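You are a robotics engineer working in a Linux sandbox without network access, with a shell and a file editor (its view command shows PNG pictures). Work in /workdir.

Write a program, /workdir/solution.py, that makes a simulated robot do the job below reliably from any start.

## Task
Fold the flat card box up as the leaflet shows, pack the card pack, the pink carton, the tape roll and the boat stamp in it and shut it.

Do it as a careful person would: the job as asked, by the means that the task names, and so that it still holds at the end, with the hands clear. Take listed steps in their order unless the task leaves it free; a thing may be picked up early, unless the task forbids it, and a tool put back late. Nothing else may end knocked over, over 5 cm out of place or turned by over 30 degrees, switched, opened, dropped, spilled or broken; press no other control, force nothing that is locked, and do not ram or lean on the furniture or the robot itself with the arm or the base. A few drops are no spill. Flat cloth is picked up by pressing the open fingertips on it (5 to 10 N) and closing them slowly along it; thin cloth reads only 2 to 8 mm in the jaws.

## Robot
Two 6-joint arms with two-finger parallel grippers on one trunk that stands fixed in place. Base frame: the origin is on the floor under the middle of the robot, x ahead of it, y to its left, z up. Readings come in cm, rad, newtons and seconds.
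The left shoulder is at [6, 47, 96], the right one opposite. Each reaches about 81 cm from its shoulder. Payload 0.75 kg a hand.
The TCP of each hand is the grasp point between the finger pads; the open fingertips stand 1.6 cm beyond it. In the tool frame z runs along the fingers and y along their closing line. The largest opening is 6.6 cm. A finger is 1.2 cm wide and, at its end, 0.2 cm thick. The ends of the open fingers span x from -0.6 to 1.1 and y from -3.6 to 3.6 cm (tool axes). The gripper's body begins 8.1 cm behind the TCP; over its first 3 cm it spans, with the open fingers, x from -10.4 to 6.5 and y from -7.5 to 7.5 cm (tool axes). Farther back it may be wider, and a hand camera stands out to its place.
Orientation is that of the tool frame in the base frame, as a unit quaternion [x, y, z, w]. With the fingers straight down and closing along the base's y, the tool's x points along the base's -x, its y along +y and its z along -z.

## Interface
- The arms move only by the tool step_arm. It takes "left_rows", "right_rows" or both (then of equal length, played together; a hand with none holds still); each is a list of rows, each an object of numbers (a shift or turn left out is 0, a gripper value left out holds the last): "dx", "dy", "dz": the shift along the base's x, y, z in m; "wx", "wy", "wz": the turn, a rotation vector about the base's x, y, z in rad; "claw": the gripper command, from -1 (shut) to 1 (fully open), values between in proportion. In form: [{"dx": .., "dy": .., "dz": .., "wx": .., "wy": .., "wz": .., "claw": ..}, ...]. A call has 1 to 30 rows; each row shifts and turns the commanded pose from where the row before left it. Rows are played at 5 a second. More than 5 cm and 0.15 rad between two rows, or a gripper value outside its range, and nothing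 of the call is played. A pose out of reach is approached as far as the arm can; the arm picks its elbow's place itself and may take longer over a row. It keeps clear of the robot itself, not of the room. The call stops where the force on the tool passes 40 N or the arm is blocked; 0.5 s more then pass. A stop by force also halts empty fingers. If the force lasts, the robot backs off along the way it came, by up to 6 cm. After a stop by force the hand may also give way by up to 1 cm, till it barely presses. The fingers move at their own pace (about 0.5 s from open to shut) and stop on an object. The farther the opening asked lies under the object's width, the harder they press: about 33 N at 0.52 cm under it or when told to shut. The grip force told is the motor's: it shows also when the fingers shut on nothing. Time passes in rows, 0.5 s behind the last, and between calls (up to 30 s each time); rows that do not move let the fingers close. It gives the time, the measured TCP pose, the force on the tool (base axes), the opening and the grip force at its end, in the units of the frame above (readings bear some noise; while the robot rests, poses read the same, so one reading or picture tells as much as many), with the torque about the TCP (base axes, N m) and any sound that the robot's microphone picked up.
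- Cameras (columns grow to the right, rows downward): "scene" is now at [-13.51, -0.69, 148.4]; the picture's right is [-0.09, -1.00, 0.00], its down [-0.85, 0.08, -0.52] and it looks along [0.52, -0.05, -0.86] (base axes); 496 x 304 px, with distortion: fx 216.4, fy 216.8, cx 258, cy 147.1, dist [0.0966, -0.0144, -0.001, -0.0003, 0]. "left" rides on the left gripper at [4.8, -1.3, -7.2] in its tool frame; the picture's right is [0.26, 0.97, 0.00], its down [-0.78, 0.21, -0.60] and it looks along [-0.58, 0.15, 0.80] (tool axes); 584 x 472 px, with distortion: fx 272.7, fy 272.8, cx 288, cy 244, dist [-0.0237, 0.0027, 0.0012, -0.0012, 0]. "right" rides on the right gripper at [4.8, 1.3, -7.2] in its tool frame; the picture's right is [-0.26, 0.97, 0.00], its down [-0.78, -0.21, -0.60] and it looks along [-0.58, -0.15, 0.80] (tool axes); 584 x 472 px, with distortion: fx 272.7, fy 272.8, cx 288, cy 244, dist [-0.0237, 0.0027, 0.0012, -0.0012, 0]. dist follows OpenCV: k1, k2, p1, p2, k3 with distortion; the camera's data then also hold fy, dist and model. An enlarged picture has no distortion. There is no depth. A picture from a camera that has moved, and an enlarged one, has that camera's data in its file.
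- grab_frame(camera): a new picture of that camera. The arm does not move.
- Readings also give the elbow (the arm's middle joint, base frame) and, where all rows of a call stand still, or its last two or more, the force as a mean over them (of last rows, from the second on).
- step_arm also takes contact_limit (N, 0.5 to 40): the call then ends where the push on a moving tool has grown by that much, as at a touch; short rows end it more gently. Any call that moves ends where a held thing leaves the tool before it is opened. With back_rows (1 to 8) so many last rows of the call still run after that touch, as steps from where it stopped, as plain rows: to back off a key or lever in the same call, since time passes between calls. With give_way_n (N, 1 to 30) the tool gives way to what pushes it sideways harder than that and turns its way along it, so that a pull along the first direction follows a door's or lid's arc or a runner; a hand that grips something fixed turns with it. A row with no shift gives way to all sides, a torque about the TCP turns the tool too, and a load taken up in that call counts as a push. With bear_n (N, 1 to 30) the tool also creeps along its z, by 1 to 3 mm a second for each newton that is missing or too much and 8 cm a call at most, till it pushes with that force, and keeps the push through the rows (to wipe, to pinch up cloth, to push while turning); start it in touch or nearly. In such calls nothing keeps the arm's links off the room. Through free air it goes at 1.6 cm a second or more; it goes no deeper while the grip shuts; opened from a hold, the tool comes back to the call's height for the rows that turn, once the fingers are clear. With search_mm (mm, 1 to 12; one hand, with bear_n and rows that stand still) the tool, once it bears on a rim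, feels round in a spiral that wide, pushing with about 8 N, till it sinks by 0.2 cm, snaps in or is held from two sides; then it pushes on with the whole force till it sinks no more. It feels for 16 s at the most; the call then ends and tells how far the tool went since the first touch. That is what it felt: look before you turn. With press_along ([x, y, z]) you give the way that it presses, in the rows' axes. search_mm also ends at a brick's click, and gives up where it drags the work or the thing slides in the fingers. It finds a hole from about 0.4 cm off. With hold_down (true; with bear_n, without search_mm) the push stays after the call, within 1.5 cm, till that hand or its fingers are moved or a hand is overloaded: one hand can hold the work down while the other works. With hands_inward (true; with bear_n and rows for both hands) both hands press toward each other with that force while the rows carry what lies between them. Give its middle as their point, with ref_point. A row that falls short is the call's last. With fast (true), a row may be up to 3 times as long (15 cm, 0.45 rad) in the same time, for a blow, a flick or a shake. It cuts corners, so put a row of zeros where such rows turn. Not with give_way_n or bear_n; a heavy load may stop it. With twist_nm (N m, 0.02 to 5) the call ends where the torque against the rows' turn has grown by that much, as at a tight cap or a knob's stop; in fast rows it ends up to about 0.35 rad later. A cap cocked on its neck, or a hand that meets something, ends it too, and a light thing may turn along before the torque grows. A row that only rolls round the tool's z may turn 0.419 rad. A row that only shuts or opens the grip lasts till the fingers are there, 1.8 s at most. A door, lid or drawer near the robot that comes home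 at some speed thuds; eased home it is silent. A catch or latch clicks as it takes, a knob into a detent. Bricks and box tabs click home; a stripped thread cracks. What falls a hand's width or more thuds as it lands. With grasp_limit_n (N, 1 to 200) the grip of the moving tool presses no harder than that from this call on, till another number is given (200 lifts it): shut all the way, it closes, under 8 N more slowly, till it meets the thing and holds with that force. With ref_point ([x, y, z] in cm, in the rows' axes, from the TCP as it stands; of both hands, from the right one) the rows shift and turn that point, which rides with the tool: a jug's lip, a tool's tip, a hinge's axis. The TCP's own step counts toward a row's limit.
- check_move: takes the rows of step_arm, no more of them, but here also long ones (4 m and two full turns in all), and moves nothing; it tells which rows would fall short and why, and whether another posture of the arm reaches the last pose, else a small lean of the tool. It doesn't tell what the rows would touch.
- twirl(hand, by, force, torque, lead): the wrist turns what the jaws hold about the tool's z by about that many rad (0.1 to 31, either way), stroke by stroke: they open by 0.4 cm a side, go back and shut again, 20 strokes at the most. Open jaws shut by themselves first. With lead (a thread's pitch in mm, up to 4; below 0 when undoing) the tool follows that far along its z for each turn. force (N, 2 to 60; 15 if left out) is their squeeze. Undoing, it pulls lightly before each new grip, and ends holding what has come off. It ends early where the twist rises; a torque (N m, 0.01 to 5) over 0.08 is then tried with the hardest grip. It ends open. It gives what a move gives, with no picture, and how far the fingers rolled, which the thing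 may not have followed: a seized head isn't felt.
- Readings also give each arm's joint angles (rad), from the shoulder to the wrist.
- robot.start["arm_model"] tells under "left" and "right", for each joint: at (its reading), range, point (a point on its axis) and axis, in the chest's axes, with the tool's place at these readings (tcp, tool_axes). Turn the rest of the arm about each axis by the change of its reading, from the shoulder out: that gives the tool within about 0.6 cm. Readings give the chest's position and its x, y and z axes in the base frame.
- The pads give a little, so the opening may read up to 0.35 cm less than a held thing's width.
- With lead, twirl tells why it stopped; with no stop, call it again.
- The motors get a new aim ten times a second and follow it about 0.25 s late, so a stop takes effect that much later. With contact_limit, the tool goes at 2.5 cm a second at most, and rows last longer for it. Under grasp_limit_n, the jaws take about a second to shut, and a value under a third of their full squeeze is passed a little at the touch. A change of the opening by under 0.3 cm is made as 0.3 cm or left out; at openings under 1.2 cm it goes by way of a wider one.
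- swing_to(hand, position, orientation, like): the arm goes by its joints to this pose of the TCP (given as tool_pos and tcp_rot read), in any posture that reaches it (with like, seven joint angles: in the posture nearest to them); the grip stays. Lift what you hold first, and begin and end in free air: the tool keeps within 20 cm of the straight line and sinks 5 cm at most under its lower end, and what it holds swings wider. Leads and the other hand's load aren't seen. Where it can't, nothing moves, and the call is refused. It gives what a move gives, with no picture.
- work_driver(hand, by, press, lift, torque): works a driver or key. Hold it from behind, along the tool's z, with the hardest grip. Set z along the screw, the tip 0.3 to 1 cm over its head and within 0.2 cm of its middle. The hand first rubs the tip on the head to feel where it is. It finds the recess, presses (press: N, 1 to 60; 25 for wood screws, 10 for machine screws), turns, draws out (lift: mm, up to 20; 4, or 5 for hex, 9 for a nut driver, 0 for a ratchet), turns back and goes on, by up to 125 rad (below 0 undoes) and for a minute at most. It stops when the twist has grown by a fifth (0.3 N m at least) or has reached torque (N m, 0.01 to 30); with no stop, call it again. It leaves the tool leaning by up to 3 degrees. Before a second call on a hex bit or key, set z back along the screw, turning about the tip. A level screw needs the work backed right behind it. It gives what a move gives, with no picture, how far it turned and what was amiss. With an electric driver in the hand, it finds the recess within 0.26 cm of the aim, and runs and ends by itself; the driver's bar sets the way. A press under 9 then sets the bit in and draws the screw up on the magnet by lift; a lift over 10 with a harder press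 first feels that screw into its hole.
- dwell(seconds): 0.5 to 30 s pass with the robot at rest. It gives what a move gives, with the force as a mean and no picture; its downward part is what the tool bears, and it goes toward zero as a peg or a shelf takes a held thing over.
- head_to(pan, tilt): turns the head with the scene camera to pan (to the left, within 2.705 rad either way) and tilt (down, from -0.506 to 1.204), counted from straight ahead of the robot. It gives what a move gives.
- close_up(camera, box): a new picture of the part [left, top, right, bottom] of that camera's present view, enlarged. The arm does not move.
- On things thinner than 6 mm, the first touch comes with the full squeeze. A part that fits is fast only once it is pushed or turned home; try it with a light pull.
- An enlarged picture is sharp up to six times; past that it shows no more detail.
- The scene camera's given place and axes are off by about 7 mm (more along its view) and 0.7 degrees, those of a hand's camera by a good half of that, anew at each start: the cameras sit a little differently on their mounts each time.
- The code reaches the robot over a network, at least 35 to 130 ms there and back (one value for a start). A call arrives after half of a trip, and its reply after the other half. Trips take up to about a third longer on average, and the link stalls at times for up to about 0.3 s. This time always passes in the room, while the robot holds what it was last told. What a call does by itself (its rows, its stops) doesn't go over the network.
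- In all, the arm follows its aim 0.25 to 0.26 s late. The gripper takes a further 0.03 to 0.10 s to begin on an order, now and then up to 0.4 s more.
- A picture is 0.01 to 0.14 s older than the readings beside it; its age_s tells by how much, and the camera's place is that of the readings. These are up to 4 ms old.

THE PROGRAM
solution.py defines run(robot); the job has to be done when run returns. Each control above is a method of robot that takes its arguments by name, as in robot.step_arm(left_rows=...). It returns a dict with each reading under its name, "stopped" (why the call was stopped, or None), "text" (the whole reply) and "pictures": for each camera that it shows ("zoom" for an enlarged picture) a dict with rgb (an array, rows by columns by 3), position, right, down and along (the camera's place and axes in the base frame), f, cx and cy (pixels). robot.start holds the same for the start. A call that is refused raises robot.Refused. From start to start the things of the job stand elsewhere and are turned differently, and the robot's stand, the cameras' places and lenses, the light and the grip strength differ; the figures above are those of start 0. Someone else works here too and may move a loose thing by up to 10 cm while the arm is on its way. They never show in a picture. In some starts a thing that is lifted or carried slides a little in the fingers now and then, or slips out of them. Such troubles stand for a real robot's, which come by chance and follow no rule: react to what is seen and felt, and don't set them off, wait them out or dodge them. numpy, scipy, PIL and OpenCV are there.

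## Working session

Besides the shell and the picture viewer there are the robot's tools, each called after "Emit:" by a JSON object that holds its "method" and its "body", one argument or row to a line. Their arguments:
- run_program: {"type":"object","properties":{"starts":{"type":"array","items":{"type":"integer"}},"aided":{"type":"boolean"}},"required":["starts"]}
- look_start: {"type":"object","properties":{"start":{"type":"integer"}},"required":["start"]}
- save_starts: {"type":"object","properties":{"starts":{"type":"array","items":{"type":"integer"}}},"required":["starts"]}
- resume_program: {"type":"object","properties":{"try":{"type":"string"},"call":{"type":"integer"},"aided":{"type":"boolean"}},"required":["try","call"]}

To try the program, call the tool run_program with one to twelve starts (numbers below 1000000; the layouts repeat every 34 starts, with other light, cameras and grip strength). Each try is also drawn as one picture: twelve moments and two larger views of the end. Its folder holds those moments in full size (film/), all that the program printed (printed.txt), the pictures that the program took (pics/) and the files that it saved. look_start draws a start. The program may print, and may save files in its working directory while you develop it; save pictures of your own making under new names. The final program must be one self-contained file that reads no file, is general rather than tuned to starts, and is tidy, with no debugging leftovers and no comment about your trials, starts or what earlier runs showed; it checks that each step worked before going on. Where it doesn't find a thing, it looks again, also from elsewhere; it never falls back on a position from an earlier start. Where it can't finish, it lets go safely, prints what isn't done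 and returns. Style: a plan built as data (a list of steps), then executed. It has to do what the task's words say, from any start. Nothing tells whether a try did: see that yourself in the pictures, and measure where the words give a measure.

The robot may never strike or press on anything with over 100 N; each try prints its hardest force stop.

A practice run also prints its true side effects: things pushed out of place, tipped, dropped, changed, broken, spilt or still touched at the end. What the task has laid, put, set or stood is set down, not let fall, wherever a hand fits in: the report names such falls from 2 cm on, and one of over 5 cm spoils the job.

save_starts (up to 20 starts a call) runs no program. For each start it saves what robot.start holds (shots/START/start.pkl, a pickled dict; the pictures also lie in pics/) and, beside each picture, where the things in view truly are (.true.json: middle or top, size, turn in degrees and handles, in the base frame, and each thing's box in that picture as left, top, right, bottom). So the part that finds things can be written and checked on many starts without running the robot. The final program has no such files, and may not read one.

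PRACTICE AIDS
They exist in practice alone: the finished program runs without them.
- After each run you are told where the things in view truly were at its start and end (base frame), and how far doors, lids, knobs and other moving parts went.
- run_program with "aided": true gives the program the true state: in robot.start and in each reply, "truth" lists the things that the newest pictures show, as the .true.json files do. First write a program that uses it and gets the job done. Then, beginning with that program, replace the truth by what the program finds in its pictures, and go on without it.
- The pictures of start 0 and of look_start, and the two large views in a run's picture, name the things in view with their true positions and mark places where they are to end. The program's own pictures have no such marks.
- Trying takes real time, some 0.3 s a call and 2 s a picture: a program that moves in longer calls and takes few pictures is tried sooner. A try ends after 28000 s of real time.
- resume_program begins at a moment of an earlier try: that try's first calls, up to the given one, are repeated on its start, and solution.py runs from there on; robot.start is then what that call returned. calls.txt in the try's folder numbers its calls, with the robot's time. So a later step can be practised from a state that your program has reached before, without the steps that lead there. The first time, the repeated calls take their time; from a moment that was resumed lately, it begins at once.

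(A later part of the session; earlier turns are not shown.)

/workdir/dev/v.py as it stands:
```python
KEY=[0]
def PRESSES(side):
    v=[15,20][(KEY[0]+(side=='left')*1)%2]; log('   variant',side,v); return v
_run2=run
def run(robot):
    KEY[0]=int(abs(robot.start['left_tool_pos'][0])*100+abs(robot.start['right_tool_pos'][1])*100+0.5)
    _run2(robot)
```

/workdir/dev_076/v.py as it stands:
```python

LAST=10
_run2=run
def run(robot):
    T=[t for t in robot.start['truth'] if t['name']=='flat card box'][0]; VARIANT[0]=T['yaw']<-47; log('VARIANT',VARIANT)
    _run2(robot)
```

```bash
cd /workdir; grep -n "def lid_stroke" -A62 runs/078_start3/solution.py | cut -c1-200; grep -n "^def shut" -B4 -A50 runs/078_start3/solution.py | cut -c1-200; cat dev/dbg.py; cat tmp/m2.py; cat lg.sh; ls runs | tail -30
```

```text
1378-
1379-TUCK = [(63, 60), (64, 76), (65, 92), (66, 104), (68, 112), (72, 112), (76, 110)]
1380-
1381-
1382:def shut_stroke(box):
1383-    """The shut fingers push the lid up and over. Then the jaws open: one finger stays on the lid, one backs the back wall."""
1384-    U, V, W = box.axes.T
1385-    back, lid = box.angles["back wall"], box.angles["lid"]
1386-
1387-    def make(u, skew, flip):
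1388-        def axes(lean):
1389-            return about(U, -lean) @ frame(-W, V * flip) @ about((0, 1, 0), skew)
1390-
1391-        def push(back, lid, off=0.0):
1392-            total = back + lid
1393-            bent, v = box.folded({"back wall": back, "lid": lid}), 10.98 + np.interp(total, [70, 110], [10.3, 7.5])
1394-            point = bent.point("lid", u, v, -np.interp(total, [45, 75], [1.3, 0.2]) - off)
1395-            return at(point, axes(np.interp(total, [110, 150], [50, 15])))
1396-
1397-        def straddle(lid, behind=CARD / 2, below=0.9):
1398-            slope = np.radians(90 - lid)
1399-            lean = slope + np.arcsin((CARD / 2 - behind * np.sin(slope) + below * np.cos(slope)) / OPEN)
1400-            return at(box.point("floor", u, HALF_V + behind, WALL - below), axes(np.degrees(lean)), OPEN, flip)
1401-
1402-        totals = [total for total in range(50, 151, 10) if total > back + lid + 4]
1403-        backs = np.interp(totals, [back + lid, 115, 130], [back, 80, 90])
1404-        first = push(back, lid, 1.2)
1405-        return [backed(first, 6), first] + [push(b, total - b) for b, total in zip(backs, totals)] + \
1406-               [straddle(62, 0.9, -1.5), straddle(62, 1.0, 0.7)] + [straddle(lid) for lid, _ in TUCK + [(80, 0), (86, 0)]]
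1407-    return make
1408-
1409-
1410-def tuck_stroke(box):
1411-    """The fingertips first bear on the front wall's top, then push the flap in behind it."""
1412-    U, V, W = box.axes.T
1413-
1414-    def make(u, lean, skew, flip):
1415-        R = about(U, lean) @ about(V, skew) @ frame(-W, V * flip)
1416-
1417-        def pose(lid, flap, off=0.0):
1418-            bent = box.folded({"back wall": 90, "lid": lid, "lid flap": max(flap, box.angles["lid flap"])})
1419-            return at(bent.point("lid flap", u, 25.5, -CARD / 2 - 0.1 - off), R)
1420-        hold = at(box.point("floor", u, -6.25, WALL + CARD / 2), R, 1.2, flip)
1421-        return [hold, backed(hold, 5), pose(*TUCK[0], 1.5)] + [pose(*angles) for angles in TUCK]
1422-    return make
1423-
1424-
1425-# ---------------------------------------------------------------- plain moves
1426-
1427-PARK = {"left": np.array([29.0, 37.0, 96.0]), "right": np.array([28.0, -33.0, 96.0])}
1428-WORK = np.array([35.0, 5.0, TABLE])      # the middle of the place where both hands reach
1429-
1430-
1431-def natural(hand, point, spin=0.0, more=0.0):
1432-    """Tool axes that lean toward the shoulder only as far as the reach needs, and so many degrees more."""
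--
1995-TUCK_SETTINGS = [(abs(skew) / 100 + abs(lean - 45) / 100 + abs(u) / 50, (u, lean, skew, flip))
1996-                 for u in (0, 2) for lean in (35, 45) for skew in range(-30, 31, 15) for flip in (1, -1)]
1997-
1998-
1999:def shut(bot, box):
2000-    left, right = bot.hands
2001-    push, tuck = shut_stroke(box), tuck_stroke(box)
2002-    cost, pushed, tucked = best_pair(rate(left, push, SHUT_SETTINGS, Keep([box.folded({"back wall": 0, "lid": 0})], PANELS)),
2003-                                     rate(right, tuck, TUCK_SETTINGS, Keep([box, box.folded({"back wall": 90, "lid": 50})], PANELS)))
2004-    yield cost
2005-    way, front = push(*pushed), tuck(*tucked)
2006-    travel(left, way[0], box)
2007-    hover(right, front[0], box)
2008-    confirm(bot)
2009-    pin(right, front[0], 12)
2010-    settle(left, way[0])
2011-    first = -len(TUCK) - 2
2012-    knead(left, way[1:first + 1], 1)
2013-    shot(bot)  # dbg
2014-    rise(right, 5, -right.pose[1][:, 2])
2015-    settle(right, front[2])
2016-    urge_both(bot, way[first:-2], front[3:])
2017-    shot(bot)  # dbg
2018-    urge(left, way[-2:-1])
2019-    ease(right)
2020-    rise(right, 6, -right.pose[1][:, 2])
2021-    urge(left, way[-1:])
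2022-    shot(bot)  # dbg
2023-    ease(left)
2024-    rise(left)
2025-
2026-
2027-LID_SPOTS = [(abs(u) / 30, u, 21.3) for u in (0, 3)]
2028-
2029-
2030-def press_lid(bot, box):
2031-    """The fingertips push the lid's front home."""
2032-    box = box.folded({"back wall": 90, "lid": 90})
2033-    press = pin_stroke(box, "lid")
2034-    spot, = press(*choose(bot.right, press, pin_settings(LID_SPOTS), Keep([box], PANELS)))
2035-    yield 0
2036-    spot = shifted((*spot[:2], 2.0), UP * CARD)
2037-    hover(bot.right, spot, bot.box)
2038-    confirm(bot)
2039-    alight(bot.right, shifted(spot, UP * 2))
2040-    bear(bot.right, 10)
2041-    shot(bot)  # dbg
2042-    bot.done.add("lid")
2043-    rise(bot.right)
2044-
2045-
2046-def drag(bot, hand, good, shift, others=()):
2047-    make = drag_stroke(hand, good, shift)
2048-    way = make(*choose(hand, make, drag_settings(good), Keep([bot.box], goods=others)))
2049-    log('   drag', shift, *CHOSE)  # dbg


import pickle, time, traceback
np.set_printoptions(precision=2, suppress=True, linewidth=200, legacy='1.25')
LOG=open('log.txt','w'); DATA=[]; TRUTH={}; FRESH=set(); T0=time.time(); VERBOSE=[0]; SPENT={}
def log(*a): print(*a,file=LOG,flush=True)
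def note(r):
    if r.get('truth'): FRESH.clear()
    for t in r.get('truth') or []: n=t['name'].replace('flat card box ',''); TRUTH[n]=t; FRESH.add(n)
_call=Bot.call; Bot.n=0
def call(self,name,**k):
    t=time.time(); r=_call(self,name,**k); note(r); self.n+=1; u=SPENT.setdefault(name,[0,0]); u[0]+=1; u[1]+=time.time()-t
    if r.get('stopped'): log('   STOP',self.n,r['stopped'][:90])
    for k_ in r:
        if 'allow' not in k_ and 'so far' not in k_ and 'heard' not in k_ and not k_.startswith(('left_','right_','chest','head','time','pict','text','truth','stopped')) and name=='step_arm': log('   KEY',self.n,k_[:40],str(r[k_])[:110])
    for line in r.get('text','').split('\n'):
        if 'heard' in line: log('   SOUND',self.n,line[:100])
    if name=='step_arm':
        DATA.append(dict(tag='move',n=self.n,truth=dict(TRUTH),stop=r.get('stopped'),hands={h.side:dict(aim=h.aim,pose=h.pose,w=h.opening,grip=h.grip,force=h.force) for h in self.hands if h.side+'_rows' in k},box=self.box and (self.box.middle,self.box.axes,self.box.angles)))
    return r
Bot.call=call
SHORT={k:''.join(w[0] for w in k.split()) for k in CREASES}; SHORT['lid']='lid'; SHORT['lid flap']='flap'
def pack_view(v): return dict(rgb=v.rgb.astype(np.uint8),clear=v.clear.copy(),f=v.f,centre=v.centre,position=v.position,axes=v.axes)
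def keep_data(tag,data,box): DATA.append(dict(tag=tag,data=data,box=(box.middle,box.axes,box.angles),truth=dict(TRUTH)))
def state(b):
    return dict(errors=[h.errors for h in b.hands],sag=[h.sag for h in b.hands],band=[h.band for h in b.hands],build=[h.build for h in b.hands],
        box=(b.box.middle,b.box.axes,b.box.angles),things=b.things,boards=[x and (x.foot,x.yaw) for x in (b.board,b.board_home)],
        plain={k:getattr(b,k) for k in ('scene_shift','scene_turn','inward','edge','clicks')},packed=sorted(b.done))
OFF=[None]
def note_look(b,views,guesses,loose,X):
    DATA.append(dict(tag='look',n=b.n,views=[pack_view(v) for v in views],guesses=[(g.middle,g.axes,g.angles) for g in guesses],loose=loose,box=(X.middle,X.axes,X.angles),truth=dict(TRUTH)))
    T=TRUTH.get('flat card box'); e=''
    if T: e='err %s %.0f'%(np.round((X.middle-T['centre'])[:2],1),wrapped(X.yaw-T['yaw']))+(' TILT %s'%T['tilt'] if T['tilt']>1 else '')
    ang=' '.join('%s:%d'%(SHORT[k],round(X.angles[k]))+('(%d)'%round(TRUTH[k]['now']) if k in TRUTH and abs(TRUTH[k]['now']-X.angles[k])>3.5 else '') for k in CREASES if k in loose or (k in TRUTH and abs(TRUTH[k]['now']-X.angles[k])>8))
    log('  look',b.n,'%.2f'%agreement(views,X),np.round(X.middle[:2],1),'%.0f'%X.yaw,e,ang)
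def note_good(b,view,score,g):
    T=TRUTH.get(g.name); e='err %s %.0f'%(np.round(g.foot+UP*g.size[2]/2-T['centre'],1),wrapped(g.yaw-T['yaw'],90)) if T else ''
    log('   good',b.n,g.name,'%.2f'%score,np.round(g.foot,1),round(g.yaw),e)
    if view: DATA.append(dict(tag='good',views=[pack_view(view)],truth=dict(TRUTH),name=g.name))
def shot(b):
    if VERBOSE[0]:
        v=scene(b,b.box.dots(),3); DATA.append(dict(tag='busy',n=b.n,views=[pack_view(v)],truth=dict(TRUTH)))
def work(b,step):
    for c in step.action(b,b.box,*step.arguments): log('   cost %.2f'%c,*(CHOSE if c else ()))
_perform=perform
def perform(b,step,*a):
    if 'LAST' in globals() and not 'N' in vars(b) and PLAN.index(step)>LAST or b.last['time_s']>4200: raise Trouble('dev stop')
    DATA.append(dict(tag='state',n=b.n,step=PLAN.index(step),state=state(b))); _perform(b,step,*a)
_run=run
def resume(robot,S,first,last,N0):
    b=Bot(robot,MODEL); note(robot.start); b.n=b.N=N0
    for h,e,s,d,u in zip(b.hands,S['errors'],S['sag'],S['band'],S['build']):
        h.build=(np.array(u[0]),np.array(u[1])); h.motors=Arm(*h.build); h.sag,h.band=np.array(s),np.array(d); h.correct(np.array(e)); h.restart()
    b.box=Box(*S['box']); b.things=np.array(S['things']); b.board,b.board_home=[x and Good('board',*x) for x in S['boards']]; b.done=set(S['packed'])
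    for k,v in S['plain'].items(): setattr(b,k,np.array(v) if isinstance(v,list) else v)
    scene(b)
    if 'job' in globals(): return job(b)
    for step in PLAN[first:last]: perform(b,step)
def run(robot):
    try:
        if 'RESUME' in globals() and robot.start['time_s']>1: resume(robot,*RESUME[min(RESUME,key=lambda t:abs(t-robot.start['time_s']))])
        else: _run(robot)
    except Exception: log(traceback.format_exc()[-900:])
    finally:
        log('end',round(time.time()-T0),'cpu',round(time.process_time()),{k:(a,round(b)) for k,(a,b) in SPENT.items()}); pickle.dump(DATA,open('data.pkl','wb'))
MODEL={"left": {"point": [[6.0, 47.0, -4.81], [6.0, 47.0, 0.0], [6.0, 47.0, 0.0], [18.39, 34.64, 25.08], [32.44, 20.62, 22.64], [39.47, 13.61, 21.42], [39.38, 13.74, 10.95]], "tcp": [39.31, 13.86, 1.45]}, "right": {"point": [[6.0, -47.0, -4.8], [6.0, -47.0, 0.0], [6.0, -47.0, 0.0], [4.34, -45.46, 30.5], [18.59, -58.69, 25.8], [25.71, -65.31, 23.46], [25.54, -65.18, 12.98]], "tcp": [25.38, -65.07, 3.49]}}
exec(open('/workdir/tmp/v.py').read())
# compact: only rows where the named angles change by >=thr
r=sys.argv[1]; a,b=int(sys.argv[2]),int(sys.argv[3]); thr=float(sys.argv[4]) if len(sys.argv)>4 else 3
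names=(sys.argv[5] if len(sys.argv)>5 else "front wall,wall top,inner wall,right front ear,left front ear,right side,left side").split(',')
last=None; ls=None
for d in data(r):
    if d['tag']=='move' and a<=d['n']<=b:
        T=d["truth"]; X=Box(*d["box"]); G=lambda p:(p-X.middle)@X.axes; V=lambda p:p@X.axes
        A=np.array([T[n]["now"] if n in T else -999 for n in names]); B=T['flat card box']; B0=globals().get('B0') or B; sh=V(np.array(B['centre'])-B0['centre'])
        if last is None or np.abs(A-last).max()>=thr or d['stop'] or ls!=list(d['hands']):
            last=A; ls=list(d['hands'])
            s=' '.join('%s %s w%.1f F%s'%(k[0],','.join('%.1f'%x for x in G(h['pose'][0]+TIP*h['pose'][1][:,2])-sh),h['w'],','.join('%d'%x for x in V(h['force']))) for k,h in d['hands'].items())
            print(d['n'],s,'| %.1f %d %d |'%(sh[1],wrapped(B['yaw']-B0['yaw']),B['tilt']),' '.join('%.0f'%x for x in A),(d['stop'] or '')[32:50])
d=/workdir/runs/$1; [ -d $d ] || d=$(ls -d /workdir/runs/${1}* | head -1); cat $d/log.txt | grep -v "stops so far\|confirm\|board 0\|cost 0.00$" | cut -c1-${2:-150}
076_start3
076_start5
076_start6
076_start9
077_start0
077_start3
077_start5
077_start6
078_start0
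078_start10
078_start16
078_start17
078_start18
078_start3
078_start30
078_start5
078_start6
078_start9
079_start0
079_start11
079_start14
079_start16
079_start17
079_start2
079_start3
079_start5
079_start6
079_start9
080_start0
081_start0
```

```bash
cd /workdir; cat dev/room.py dev/pack.py; ls start0 start0/pics; ls runs/081_start0 runs/081_start0/pics | head -80
```

```text
# ---------------------------------------------------------------- the table and what else is on it

def table_edge(view):
    """The table's front edge: the direction into the table, and how far along it the edge lies."""
    tone = np.float32(np.clip(view.rgb.sum(2) / view.table.sum() * 1.3, 0, 1) * np.clip(1.4 - 4 * np.abs(view.warm), 0, 1))
    offsets, best = np.arange(0, 36, 0.1), (-np.inf,)
    for degrees in np.arange(33, 57, 0.5):
        inward = heading(degrees)
        points = offsets[:, None, None] * inward + np.arange(10, 60, 0.5)[:, None] * cross(inward, UP) + UP * TABLE
        pixels = view.project(points)
        shown, tones = open_to(view, points) & (pick(view.warm, pixels) < 0.6), pick(tone, pixels)
        steps = (np.maximum(0, tones[8:] - tones[:-8]) * shown[8:]).sum(1)
        if steps.max() > best[0]:
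            best = steps.max(), inward, offsets[steps.argmax() + 4]
    if best[0] < 5:
        raise Trouble("the table's edge is not to be seen")
    return best[1:]


def clutter(view, inward, edge):
    """Points of what lies on the table. The leaflet, large and white, is taken to rise from its rim."""
    cells = grid((55, 15), 50, 0.5, TABLE + 0.9)
    rgb, warm = (pick(image, view.project(cells)) for image in (view.rgb, view.warm))
    shown = open_to(view, cells) & (cells @ inward > edge + 1)
    near = np.linalg.norm(cells[..., :2] - (35, 10), axis=2) < 48
    table = np.percentile(rgb[shown & near & (np.abs(warm) < 0.3)], 60, axis=0)
    white = np.uint8(shown & ((rgb / table).min(2) > 1.3))
    coloured = np.uint8(shown & (np.abs(warm) > 0.5) & (rgb.max(2) > 0.6 * table.max()))
    tall = np.zeros_like(white)
    for outline in cv2.findContours(cv2.morphologyEx(white, cv2.MORPH_CLOSE, np.ones((3, 3))), cv2.RETR_EXTERNAL, cv2.CHAIN_APPROX_SIMPLE)[0]:
        if cv2.contourArea(outline) > 400:
            cv2.fillConvexPoly(tall, cv2.convexHull(outline), 1)
    rise = np.minimum(0.35 * cv2.distanceTransform(tall, cv2.DIST_L2, 3), 20)[..., None]
    points = cells + (view.position - cells) * rise / (view.position[2] - TABLE)
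    taken = (tall | cv2.morphologyEx(coloured | white, cv2.MORPH_OPEN, np.ones((4, 4)))) > 0
    return np.vstack([points[::3, ::3][(taken & near)[::3, ::3]], NOWHERE])


# ---------------------------------------------------------------- the goods

BOARD = 0.9                 # thickness of the board on which the goods lie
GOODS_BOARD = (17.0, 19.0, BOARD)
# size; place (u, v) in the box; the jaws' line there, from u; the jaws' possible lines on the thing, from its length
GOODS = {"card pack": ((7.0, 5.0, 1.6), (-3.2, 0.0), 90, (90,)),
         "pink carton": ((4.0, 4.0, 1.6), (3.1, 3.2), 0, (0, 90)),
         "tape roll": ((4.0, 4.0, 1.6), (3.2, -2.5), 0, range(0, 180, 15)),
         "boat stamp": ((3.6, 2.8, 1.7), (-2.2, 4.35), 0, (0,))}


class Good:
    """One of the things to pack: the middle of its underside, and the heading of its length."""

    def __init__(self, name, foot, yaw):
        self.name, self.foot, self.yaw, self.size = name, np.array(foot, float), yaw, GOODS[name][0] if name in GOODS else GOODS_BOARD

    def width(self, line):
        return self.size[line == 90]

    def dots(self):
        """Points of its upper face."""
        length, width, height = self.size
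        outline = np.c_[oblong(-length / 2, length / 2, -width / 2, width / 2), np.zeros(4)]
        return self.foot + spread(outline, 1.0) @ about(UP, self.yaw).T + UP * height


def spin_to_place(good, box, line, lean, flip, half_turns):
    return wrapped(box.yaw + GOODS[good.name][2] - good.yaw - line, 180) + 180 * half_turns


def take_stroke(good, box):
    """Take a thing by its sides, carry it low over the wall and set it down at its place."""
    place = box.point("floor", *GOODS[good.name][1], CARD / 2)

    def make(line, lean, flip, half_turns):
        jaws = heading(good.yaw + line)
        back, slant = cross(jaws, UP), np.sin(np.radians(lean))
        R = leaning(jaws * flip, back * lean)
        hold = UP * (0.35 + 0.8 * abs(slant)) - back * 0.4 * slant
        spin = spin_to_place(good, box, line, lean, flip, half_turns)

        def pose(t, height, width):
            F, foot = about(UP, spin * t), good.foot + (place - good.foot) * t
            return at(np.r_[foot[:2], height] + F @ hold, F @ R, width)
        wide, loose, high = min(OPEN, good.width(line) + 2.2), good.width(line) + 0.7, TABLE + WALL + 1.5
        return [pose(0, high, wide), pose(0, good.foot[2], wide)] + [pose(t, high, good.width(line)) for t in np.linspace(0, 1, 6)] + \
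               [pose(1, place[2], loose), pose(1, high, loose)]
    return make


def take_settings(name):
    return [(abs(lean) / 100 + abs(half_turns) / 10, (line, lean, flip, half_turns))
            for line in GOODS[name][3] for lean in (0, 10, -10, 20, -20, 30, -30, 38, -38) for flip in (1, -1) for half_turns in (-1, 0, 1)]


def drag_stroke(hand, good, shift):
    """Both fingertips bear on a thing's top and draw it along, leaning as the reach needs."""
    def make(u, v, width, more, flip):
        top = good.foot + about(UP, good.yaw) @ (u, v, good.size[2])
        axes = [(point, natural(hand, point, flip, more)) for t in np.linspace(0, 1, 8) for point in [top + shift * t]]
        return [at(point + UP * 0.8 * np.hypot(*R[:2, 2]), R, width) for point, R in axes]
    return make


def drag_settings(good):
    offsets, widths = ((0,), (good.size[1] - 1.8,)) if good.name in GOODS else ((0, 1.5, -1.5, 3.5, -3.5), (6, 2))
    return [(np.hypot(u, v) / 15 + (width < 3) / 8 + abs(more) / 100, (u, v, width, more, flip))
            for u in offsets for v in offsets for width in widths for more in (-4, 3, 10) for flip in (0, 180)]
start0:
pics

start0/pics:
000_left.json
000_left.png
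000_right.json
000_right.png
000_scene.json
000_scene.png
runs/081_start0:
calls.txt
data.pkl
film
film.png
log.txt
pics
printed.txt
solution.py

runs/081_start0/pics:
1207_right.json
1207_right.png
1208_scene.json
1208_scene.png
1212_zoom.json
1212_zoom.png
1213_left.json
1213_left.png
1214_right.json
1214_right.png
1237_zoom.json
1237_zoom.png
1238_left.json
1238_left.png
1239_right.json
1239_right.png
1247_zoom.json
1247_zoom.png
1248_left.json
1248_left.png
1249_right.json
1249_right.png
1252_zoom.json
1252_zoom.png
1253_left.json
1253_left.png
1254_right.json
1254_right.png
1282_zoom.json
1282_zoom.png
1283_left.json
1283_left.png
1284_right.json
1284_right.png
1288_zoom.json
1288_zoom.png
1289_left.json
1289_left.png
1290_right.json
1290_right.png
1298_zoom.json
1298_zoom.png
1299_left.json
1299_left.png
1300_right.json
1300_right.png
1301_scene.json
1301_scene.png
1305_zoom.json
1305_zoom.png
1306_left.json
1306_left.png
1307_right.json
1307_right.png
1324_zoom.json
1324_zoom.png
1325_left.json
1325_left.png
1326_right.json
1326_right.png
1334_zoom.json
1334_zoom.png
1335_left.json
1335_left.png
1336_right.json
1336_right.png
1339_zoom.json
1339_zoom.png
1340_left.json
```

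```bash
cd /workdir; python3 tmp/m2.py 081_start0 1140 1300 2 "back wall,lid,lid flap,left lid wing,right lid wing" | cut -c1-170 | head -90; for r in 078_start0 078_start3 078_start5 078_start6 078_start9 078_start16 078_start17 078_start18; do echo == $r; ./lg.sh $r 140 | grep -A14 "STEP shut" | head -24; done
```

```text
1142 l 0.3,26.2,9.2 w0.0 F-5,0,2 | 0.0 0 0 | 32 -0 60 96 95 
1143 r 0.8,-9.7,10.3 w5.5 F-3,-4,2 | 0.0 0 0 | 32 -0 60 96 95 
1154 l 0.1,24.3,9.4 w0.0 F6,0,-4 | 0.7 1 0 | 32 -0 60 96 95 
1159 l 0.3,15.6,11.0 w0.0 F0,0,-6 | 0.7 0 0 | 32 2 60 96 95 
1162 l -0.0,9.4,12.7 w0.0 F-5,3,1 | 0.2 0 0 | 76 5 60 96 95 
1163 l 0.1,7.5,12.3 w0.0 F-5,4,3 | 0.2 0 0 | 84 6 60 96 95 
1164 l 0.2,5.7,11.6 w0.0 F-5,4,3 | 0.2 0 0 | 91 8 60 96 95 
1165 l 0.1,4.5,10.8 w0.0 F-6,6,3 | 0.1 0 0 | 91 20 60 96 95 
1166 l 0.0,3.1,10.0 w0.0 F-5,5,3 | 0.1 0 0 | 91 34 60 96 95 
1167 l 0.0,2.0,9.1 w0.0 F-5,6,0 | 0.1 0 0 | 91 45 60 96 95 
1168 l 0.1,0.8,8.5 w0.0 F-7,7,0 | 0.1 0 0 | 91 56 60 96 95 
1169 l 0.2,-0.0,7.5 w0.0 F-7,8,2 | 0.1 0 0 | 91 64 60 96 95 
1176 l 0.2,4.3,4.9 w6.6 F6,-2,-3 | 0.1 0 0 | 91 68 60 96 95 
1177 l -0.2,4.6,5.1 w6.6 F0,0,-4 | 0.1 0 0 | 90 66 60 96 95 
1179 l -0.0,4.4,5.3 w6.0 F1,6,6 | -0.1 0 0 | 91 60 60 96 95 
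1183 r 0.1,-10.4,6.0 w5.5 F3,5,-5 | -0.8 0 0 | 91 59 60 96 95 
1189 l 0.0,4.7,5.7 w6.0 F0,3,4 r 0.4,-2.7,10.7 w4.2 F-5,-10,3 | -2.4 0 0 | 90 56 104 96 95 
1190 l -0.0,5.0,5.5 w5.9 F-4,4,0 r 0.4,-2.6,10.7 w4.2 F-3,-8,3 | -2.4 0 0 | 85 62 96 96 95 
1192 l 0.7,5.1,5.9 w6.0 F-3,5,-2 r 0.3,-2.4,10.1 w4.2 F-2,-9,4 | -2.4 0 0 | 84 65 106 96 95 
1193 l 0.7,5.1,5.9 w6.0 F-2,5,-4 r 0.3,-2.2,10.1 w4.2 F-2,-8,4 | -2.4 0 0 | 84 64 108 96 95 
1194 l 0.9,5.2,6.0 w6.0 F-1,3,-3 r 0.2,-1.9,10.1 w4.2 F-3,-8,2 | -2.6 -1 0 | 84 61 112 96 95 
1195 l 1.0,5.1,6.2 w5.9 F2,1,-3 r -0.1,-1.4,9.5 w3.8 F-3,-6,1 | -2.7 -1 0 | 84 55 113 96 95 
1196 l 0.8,4.9,6.4 w5.9 F4,0,-4 r -0.1,-1.2,9.6 w3.8 F-2,-3,1 | -2.8 -1 0 | 86 52 116 96 95 
1197 l 0.8,4.9,6.5 w5.9 F5,-4,-4 r -0.1,-1.3,9.6 w3.8 F-2,-2,1 | -2.8 -1 0 | 85 52 112 96 95 
1198 l 0.7,5.2,6.3 w5.9 F-1,0,0 r -0.1,-1.6,9.0 w3.1 F1,0,0 | -2.9 -1 0 | 85 58 130 96 95 he held thing left
1199 l -0.7,7.4,4.5 w5.9 F-5,3,3 r -0.1,-1.3,8.9 w3.1 F-4,-5,4 | -2.7 -1 0 | 81 63 129 96 95 
1201 l 0.0,6.4,5.1 w5.9 F1,0,1 r -0.1,-2.0,8.2 w2.3 F2,2,2 | -2.7 -1 0 | 86 66 141 96 95 
1203 l -0.4,6.1,4.7 w5.9 F-6,4,2 r -0.1,-2.3,7.5 w2.3 F1,1,3 | -2.2 -1 0 | 84 72 140 96 95 
1205 l -0.1,5.7,4.4 w5.9 F-5,6,1 r -0.1,-2.8,6.0 w2.3 F0,0,4 | -2.1 -1 0 | 86 80 138 96 94 
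1207 l -0.0,5.7,4.4 w5.9 F-6,5,3 | -2.1 -1 0 | 87 80 138 96 94 
1208 r 1.4,-7.3,9.3 w2.5 F5,5,-6 | -2.1 -1 0 | 89 76 96 96 94 
1209 l -0.0,5.6,4.5 w5.9 F-6,7,8 | -2.2 -1 0 | 89 80 95 96 94 
1210 l 0.3,8.4,10.4 w5.9 F0,0,-4 | -2.5 -2 0 | 64 52 80 96 94 
1211 l -12.8,43.8,23.5 w6.6 F6,0,0 | -2.6 -3 0 | 64 46 80 96 94 
1213 r 0.6,-33.1,21.3 w6.6 F4,2,0 | -2.6 -3 0 | 51 46 80 96 94 
1214 l -9.7,35.1,20.5 w6.6 F5,1,1 | -2.6 -3 0 | 51 46 80 96 94 
1218 r 10.5,-7.3,15.4 w3.0 F-5,-5,0 | -2.6 -3 0 | 51 46 80 96 94 
1234 l -0.3,17.0,14.4 w0.0 F-7,1,0 | -0.1 -7 0 | 51 46 80 96 94 
1235 r -0.6,-8.2,10.9 w5.5 F-2,-5,2 | -0.1 -7 0 | 51 46 80 96 94 
1247 l -0.6,13.9,15.7 w0.0 F9,0,-3 | 0.4 -7 0 | 51 45 80 96 94 
1250 l -0.7,6.1,11.2 w0.0 F-7,2,1 | 0.5 -7 0 | 61 51 80 96 94 
1251 l -0.8,4.1,10.8 w0.0 F-6,4,1 | 0.5 -7 0 | 69 55 80 96 94 
1252 l -0.9,2.6,10.0 w0.0 F-6,4,2 | 0.5 -7 0 | 74 61 80 96 94 
1253 l -1.0,1.4,9.4 w0.0 F-8,5,1 | 0.5 -7 0 | 79 62 80 96 94 
1254 l -0.8,0.5,8.5 w0.0 F-7,6,1 | 0.5 -7 0 | 83 66 80 96 94 
1255 l -0.8,-0.4,7.5 w0.0 F-8,7,2 | 0.5 -7 0 | 88 70 80 96 94 
1259 l -1.6,4.9,6.5 w6.3 F7,-6,-3 | 0.6 -7 0 | 84 72 80 96 94 
1262 l -0.8,4.4,4.6 w6.5 F8,-4,-4 | 0.5 -7 0 | 88 75 80 96 94 
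1264 l -1.4,4.9,4.9 w6.6 F1,0,-3 | 0.5 -7 0 | 86 73 80 96 94 
1265 l -1.2,4.6,5.0 w5.9 F1,4,5 | 0.3 -7 0 | 91 63 80 96 94 
1269 r -0.5,-10.7,5.9 w5.5 F2,5,-6 | -0.4 -7 0 | 89 63 80 96 94 
1276 l -1.3,5.1,5.1 w5.9 F0,2,3 r -0.5,-2.2,9.8 w4.7 F-1,-9,4 | -2.0 -6 0 | 84 67 108 96 94 
1277 l -1.3,5.1,5.1 w5.9 F-6,2,1 r -0.5,-2.0,9.7 w4.7 F0,-5,2 | -2.0 -6 0 | 83 68 111 96 94 
1278 l -1.1,5.3,5.5 w5.9 F-7,4,1 r -0.9,-1.8,9.8 w4.7 F2,3,1 | -2.0 -7 0 | 82 66 112 96 94 
1279 l -0.9,5.4,5.6 w5.9 F-4,2,0 r -1.4,-2.5,8.9 w4.2 F3,3,-2 | -2.2 -7 0 | 81 64 92 96 94 
1282 l -0.9,6.3,6.1 w5.9 F-1,0,0 r -1.4,-1.0,10.0 w3.7 F1,0,1 | -2.7 -6 0 | 76 61 104 96 94 he held thing left
1283 l -1.7,7.9,4.7 w5.9 F3,1,7 r -1.4,-1.2,9.3 w3.8 F3,0,9 | -2.7 -6 0 | 78 63 108 95 91 
1284 l -2.1,6.7,4.5 w5.9 F0,0,4 r -1.6,-2.0,7.8 w3.8 F1,0,3 | -2.7 -7 0 | 83 68 118 95 91 
1285 l -1.7,6.5,4.8 w5.9 F-6,2,2 r -1.6,-1.5,8.1 w2.9 F2,2,1 | -2.7 -7 0 | 83 67 134 95 91 
1288 l -1.6,6.5,4.9 w5.9 F6,-2,-3 r -1.7,-1.6,8.1 w2.5 F0,3,0 | -2.4 -7 0 | 83 68 138 95 91 
1289 l -1.8,6.7,4.6 w5.9 F-2,1,0 r -1.6,-1.8,7.9 w2.2 F0,0,2 | -2.1 -6 0 | 83 70 142 95 91 
1290 l -1.9,6.0,4.7 w5.9 F5,-2,-2 r -1.6,-2.3,7.1 w2.4 F0,-2,3 | -2.0 -6 0 | 84 74 138 95 91 
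1291 l -1.8,5.7,4.8 w5.9 F-4,3,0 r -1.6,-2.7,6.2 w2.3 F0,0,3 | -1.7 -6 0 | 85 78 138 95 91 
1293 l -1.5,5.4,5.0 w5.9 F-3,2,3 r -1.6,-2.9,5.8 w2.4 F1,1,2 | -1.7 -6 0 | 87 79 136 95 91 
1294 l -1.7,5.5,4.4 w5.9 F-8,6,5 | -1.7 -6 0 | 88 79 136 95 91 
1295 r -0.1,-7.0,9.6 w2.3 F3,6,-5 | -1.7 -6 0 | 89 78 96 95 91 
1296 l -1.6,5.6,4.4 w5.9 F-8,6,9 | -1.8 -6 0 | 89 81 94 95 91 
1297 l -1.5,8.9,10.3 w5.9 F0,0,-4 | -2.8 -6 0 | 63 53 82 95 91 
1298 l -19.5,39.5,23.7 w6.6 F5,0,0 | -2.9 -7 0 | 63 46 82 95 91 
1300 r 0.8,-32.3,20.5 w6.6 F5,2,0 | -2.9 -7 0 | 51 46 82 95 91 
== 078_start0
STEP shut the lid 1140
   cost 0.21 [0.04 0.15 0.15] ((-2, 0, 1), (0, 45, 15, 1))
   STOP 1165 stopped in row 2 (left hand): the force on the tool passed its limit at 40 N (the readings
  TROUBLE the left hand was stopped
  look 1181 0.66 [33.8  2. ] -9 err [-0.4  0.2] 1 bw:50 lid:30 flap:62
STEP shut the lid 1181
   cost 0.21 [0.04 0.15 0.15] ((-2, 0, 1), (0, 45, 15, 1))
   STOP 1211 stopped in row 2 (left hand): the force on the tool passed its limit at 52 N (the readings
  TROUBLE the hands were stopped
  look 1226 0.65 [33.9 -1.7] -6 err [-0.4  0.1] 0 bw:50 lid:32 flap:63
  look 1230 0.66 [33.9 -1.8] -6 err [-0.4  0. ] 0 bw:50 lid:32 flap:64
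STEP shut the lid 1230
  bring [34.63  2.  ] -16 cost 0.21
   carry right 0.20 2 2
  look 1247 0.67 [34.8  1.6] -15 err [-0.4  0.1] 0 
   cost 0.21 [0.04 0.15 0.15] ((-2, 0, 1), (0, 45, 15, 1))
  look 1300 0.75 [34.1  0.5] -10 err [-0.4  0.1] 0 bw:83 lid:82 flap:71(88)
STEP shut the lid 1300
   cost 0.23 [0.04 0.19 0.  ] ((-2, 0, 1), (2, 45, 15, 1))
   STOP 1313 stopped in row 7 (left hand): the force on the tool passed its limit at 40 N (the readings
  TROUBLE the left hand was stopped
  look 1330 0.68 [33.7 -1.3] -7 err [-0.4  0.1] 0 bw:51 lid:46 flap:67
end 2481 cpu 196 {'step_arm': (1000, 2040), 'head_to': (1, 1), 'grab_frame': (226, 180), 'close_up': (103, 54)}
== 078_start3
STEP shut the lid 1039
   cost 0.21 [0.   0.19 0.15] ((0, 0, 1), (2, 45, 15, 1))
   STOP 1064 stopped in row 4 (right hand): the held thing left the tool; the commanded pose is now the
  look 1097 0.72 [34.3  0.7] -1 err [0.6 0.1] -0 bw:54 lid:47 flap:38(32)
STEP shut the lid 1097
  bring [35.21  2.26] -17 cost 0.21
   carry right 0.30 3 3
  look 1112 0.71 [34.8  2.7] -14 err [0.5 0.1] 0 
   cost 0.21 [0.   0.19 0.15] ((0, 0, 1), (2, 45, 15, 1))
   STOP 1137 stopped in row 1 (left hand): the force on the tool passed its limit at 42 N (the readings
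  TROUBLE the hands were stopped
  look 1152 0.70 [35.2  1.9] -14 err [0.5 0.1] 1 bw:51 lid:52 flap:46
STEP shut the lid 1152
   cost 0.21 [0.   0.19 0.15] ((0, 0, 1), (2, 45, 15, 1))
  look 1201 0.76 [35.4  1.5] -10 err [0.6 0.1] 0 bw:87 lid:90 flap:70(89)
STEP press the lid home 1201
  look 1215 0.75 [35.3  1.4] -10 err [0.5 0.1] -0 bw:87 lid:96 flap:70(84)
end 2394 cpu 158 {'step_arm': (914, 1995), 'head_to': (1, 1), 'grab_frame': (206, 177), 'close_up': (94, 54)}
== 078_start5
STEP shut the lid 1014
   cost 0.18 [0.04 0.07 0.25] ((-2, 0, 1), (2, 45, 0, 1))
   STOP 1048 stopped in row 2 (left hand): the force on the tool passed its limit at 48 N (the readings
  TROUBLE the hands were stopped
  look 1064 0.68 [35.1 -2. ] -5 err [-0.   0.3] 0 wt:84(95) iw:96(84) bw:51 lid:34 flap:63 rbe:129(93)
  look 1068 0.69 [35.1 -2. ] -5 err [-0.   0.3] 0 wt:84(95) iw:96(84) bw:51 lid:33 flap:64 rbe:129(93)
STEP shut the lid 1068
  bring [35.    2.05] -17 cost 0.21
   carry right 0.30 3 3
  look 1083 0.66 [35.7  1.8] -17 err [0.  0.2] 1 wt:84(95) iw:96(84) rbe:129(93)
   cost 0.21 [0.04 0.15 0.15] ((-2, 0, 1), (0, 45, 15, 1))
  look 1138 0.76 [35.9  2.3] -14 err [-0.   0.3] 0 wt:84(95) iw:96(84) bw:87 lid:95 flap:83 rbe:129(89)
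STEP press the lid home 1138
  look 1152 0.77 [35.9  2.3] -14 err [-0.   0.3] 0 wt:84(95) iw:96(84) bw:87 lid:96 rbe:129(89)
end 2196 cpu 168 {'step_arm': (870, 1805), 'head_to': (1, 1), 'grab_frame': (193, 161), 'close_up': (88, 48)}
== 078_start6
== 078_start9
STEP shut the lid 1088
   cost 0.21 [0.   0.19 0.15] ((0, 0, 1), (2, 45, 15, 1))
  look 1136 0.79 [34.   1.2] -12 err [ 0.2 -0.3] -0 bw:86 lid:89 flap:88
STEP press the lid home 1136
  look 1153 0.76 [33.9  1.1] -12 err [ 0.2 -0.2] -0 bw:87 lid:95
end 2273 cpu 166 {'step_arm': (854, 1876), 'head_to': (1, 1), 'grab_frame': (205, 171), 'close_up': (93, 50)}
== 078_start16
STEP shut the lid 1132
   cost 0.21 [0.   0.19 0.15] ((0, 0, 1), (2, 45, 15, 1))
  look 1197 0.70 [34.4 -0.5] -7 err [-0.2  0.3] 1 wt:84(93) iw:96(86) bw:50 lid:46 flap:81(76)
STEP shut the lid 1197
  bring [34.77  2.14] -16 cost 0.21
   carry right 0.30 2 2
  look 1213 0.69 [34.4  1.9] -14 err [-0.2  0.3] 1 wt:84(93) iw:96(86)
   cost 0.21 [0.04 0.15 0.15] ((-2, 0, 1), (0, 45, 15, 1))
  look 1259 0.68 [34.5  0.1] -12 err [-0.2  0.3] 0 wt:84(93) iw:96(86) bw:52 lid:47 flap:80(76)
STEP shut the lid 1259
   cost 0.21 [0.04 0.15 0.15] ((-2, 0, 1), (0, 45, 15, 1))
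  look 1303 0.77 [34.7 -0.6] -10 err [-0.1  0.2] 1 wt:84(93) iw:96(86) bw:87 lid:89 flap:70(89)
STEP press the lid home 1303
  look 1317 0.76 [34.7 -0.6] -10 err [-0.1  0.2] 1 wt:84(93) iw:96(86) bw:87 lid:89 flap:70(89)
end 2541 cpu 164 {'step_arm': (1011, 2136), 'head_to': (1, 1), 'grab_frame': (209, 179), 'close_up': (96, 55)}
== 078_start17
STEP shut the lid 1021
   cost 0.21 [0.   0.19 0.15] ((0, 0, 1), (2, 45, 15, 1))
  look 1071 0.82 [33.   0.8] -6 err [-0.1  0.2] 0 bw:88 lid:87 flap:85(90)
STEP press the lid home 1071
  look 1086 0.80 [32.9  0.7] -6 err [-0.1  0.3] -0 bw:88 lid:94
end 2051 cpu 143 {'step_arm': (811, 1701), 'head_to': (1, 1), 'grab_frame': (188, 150), 'close_up': (86, 42)}
== 078_start18
```

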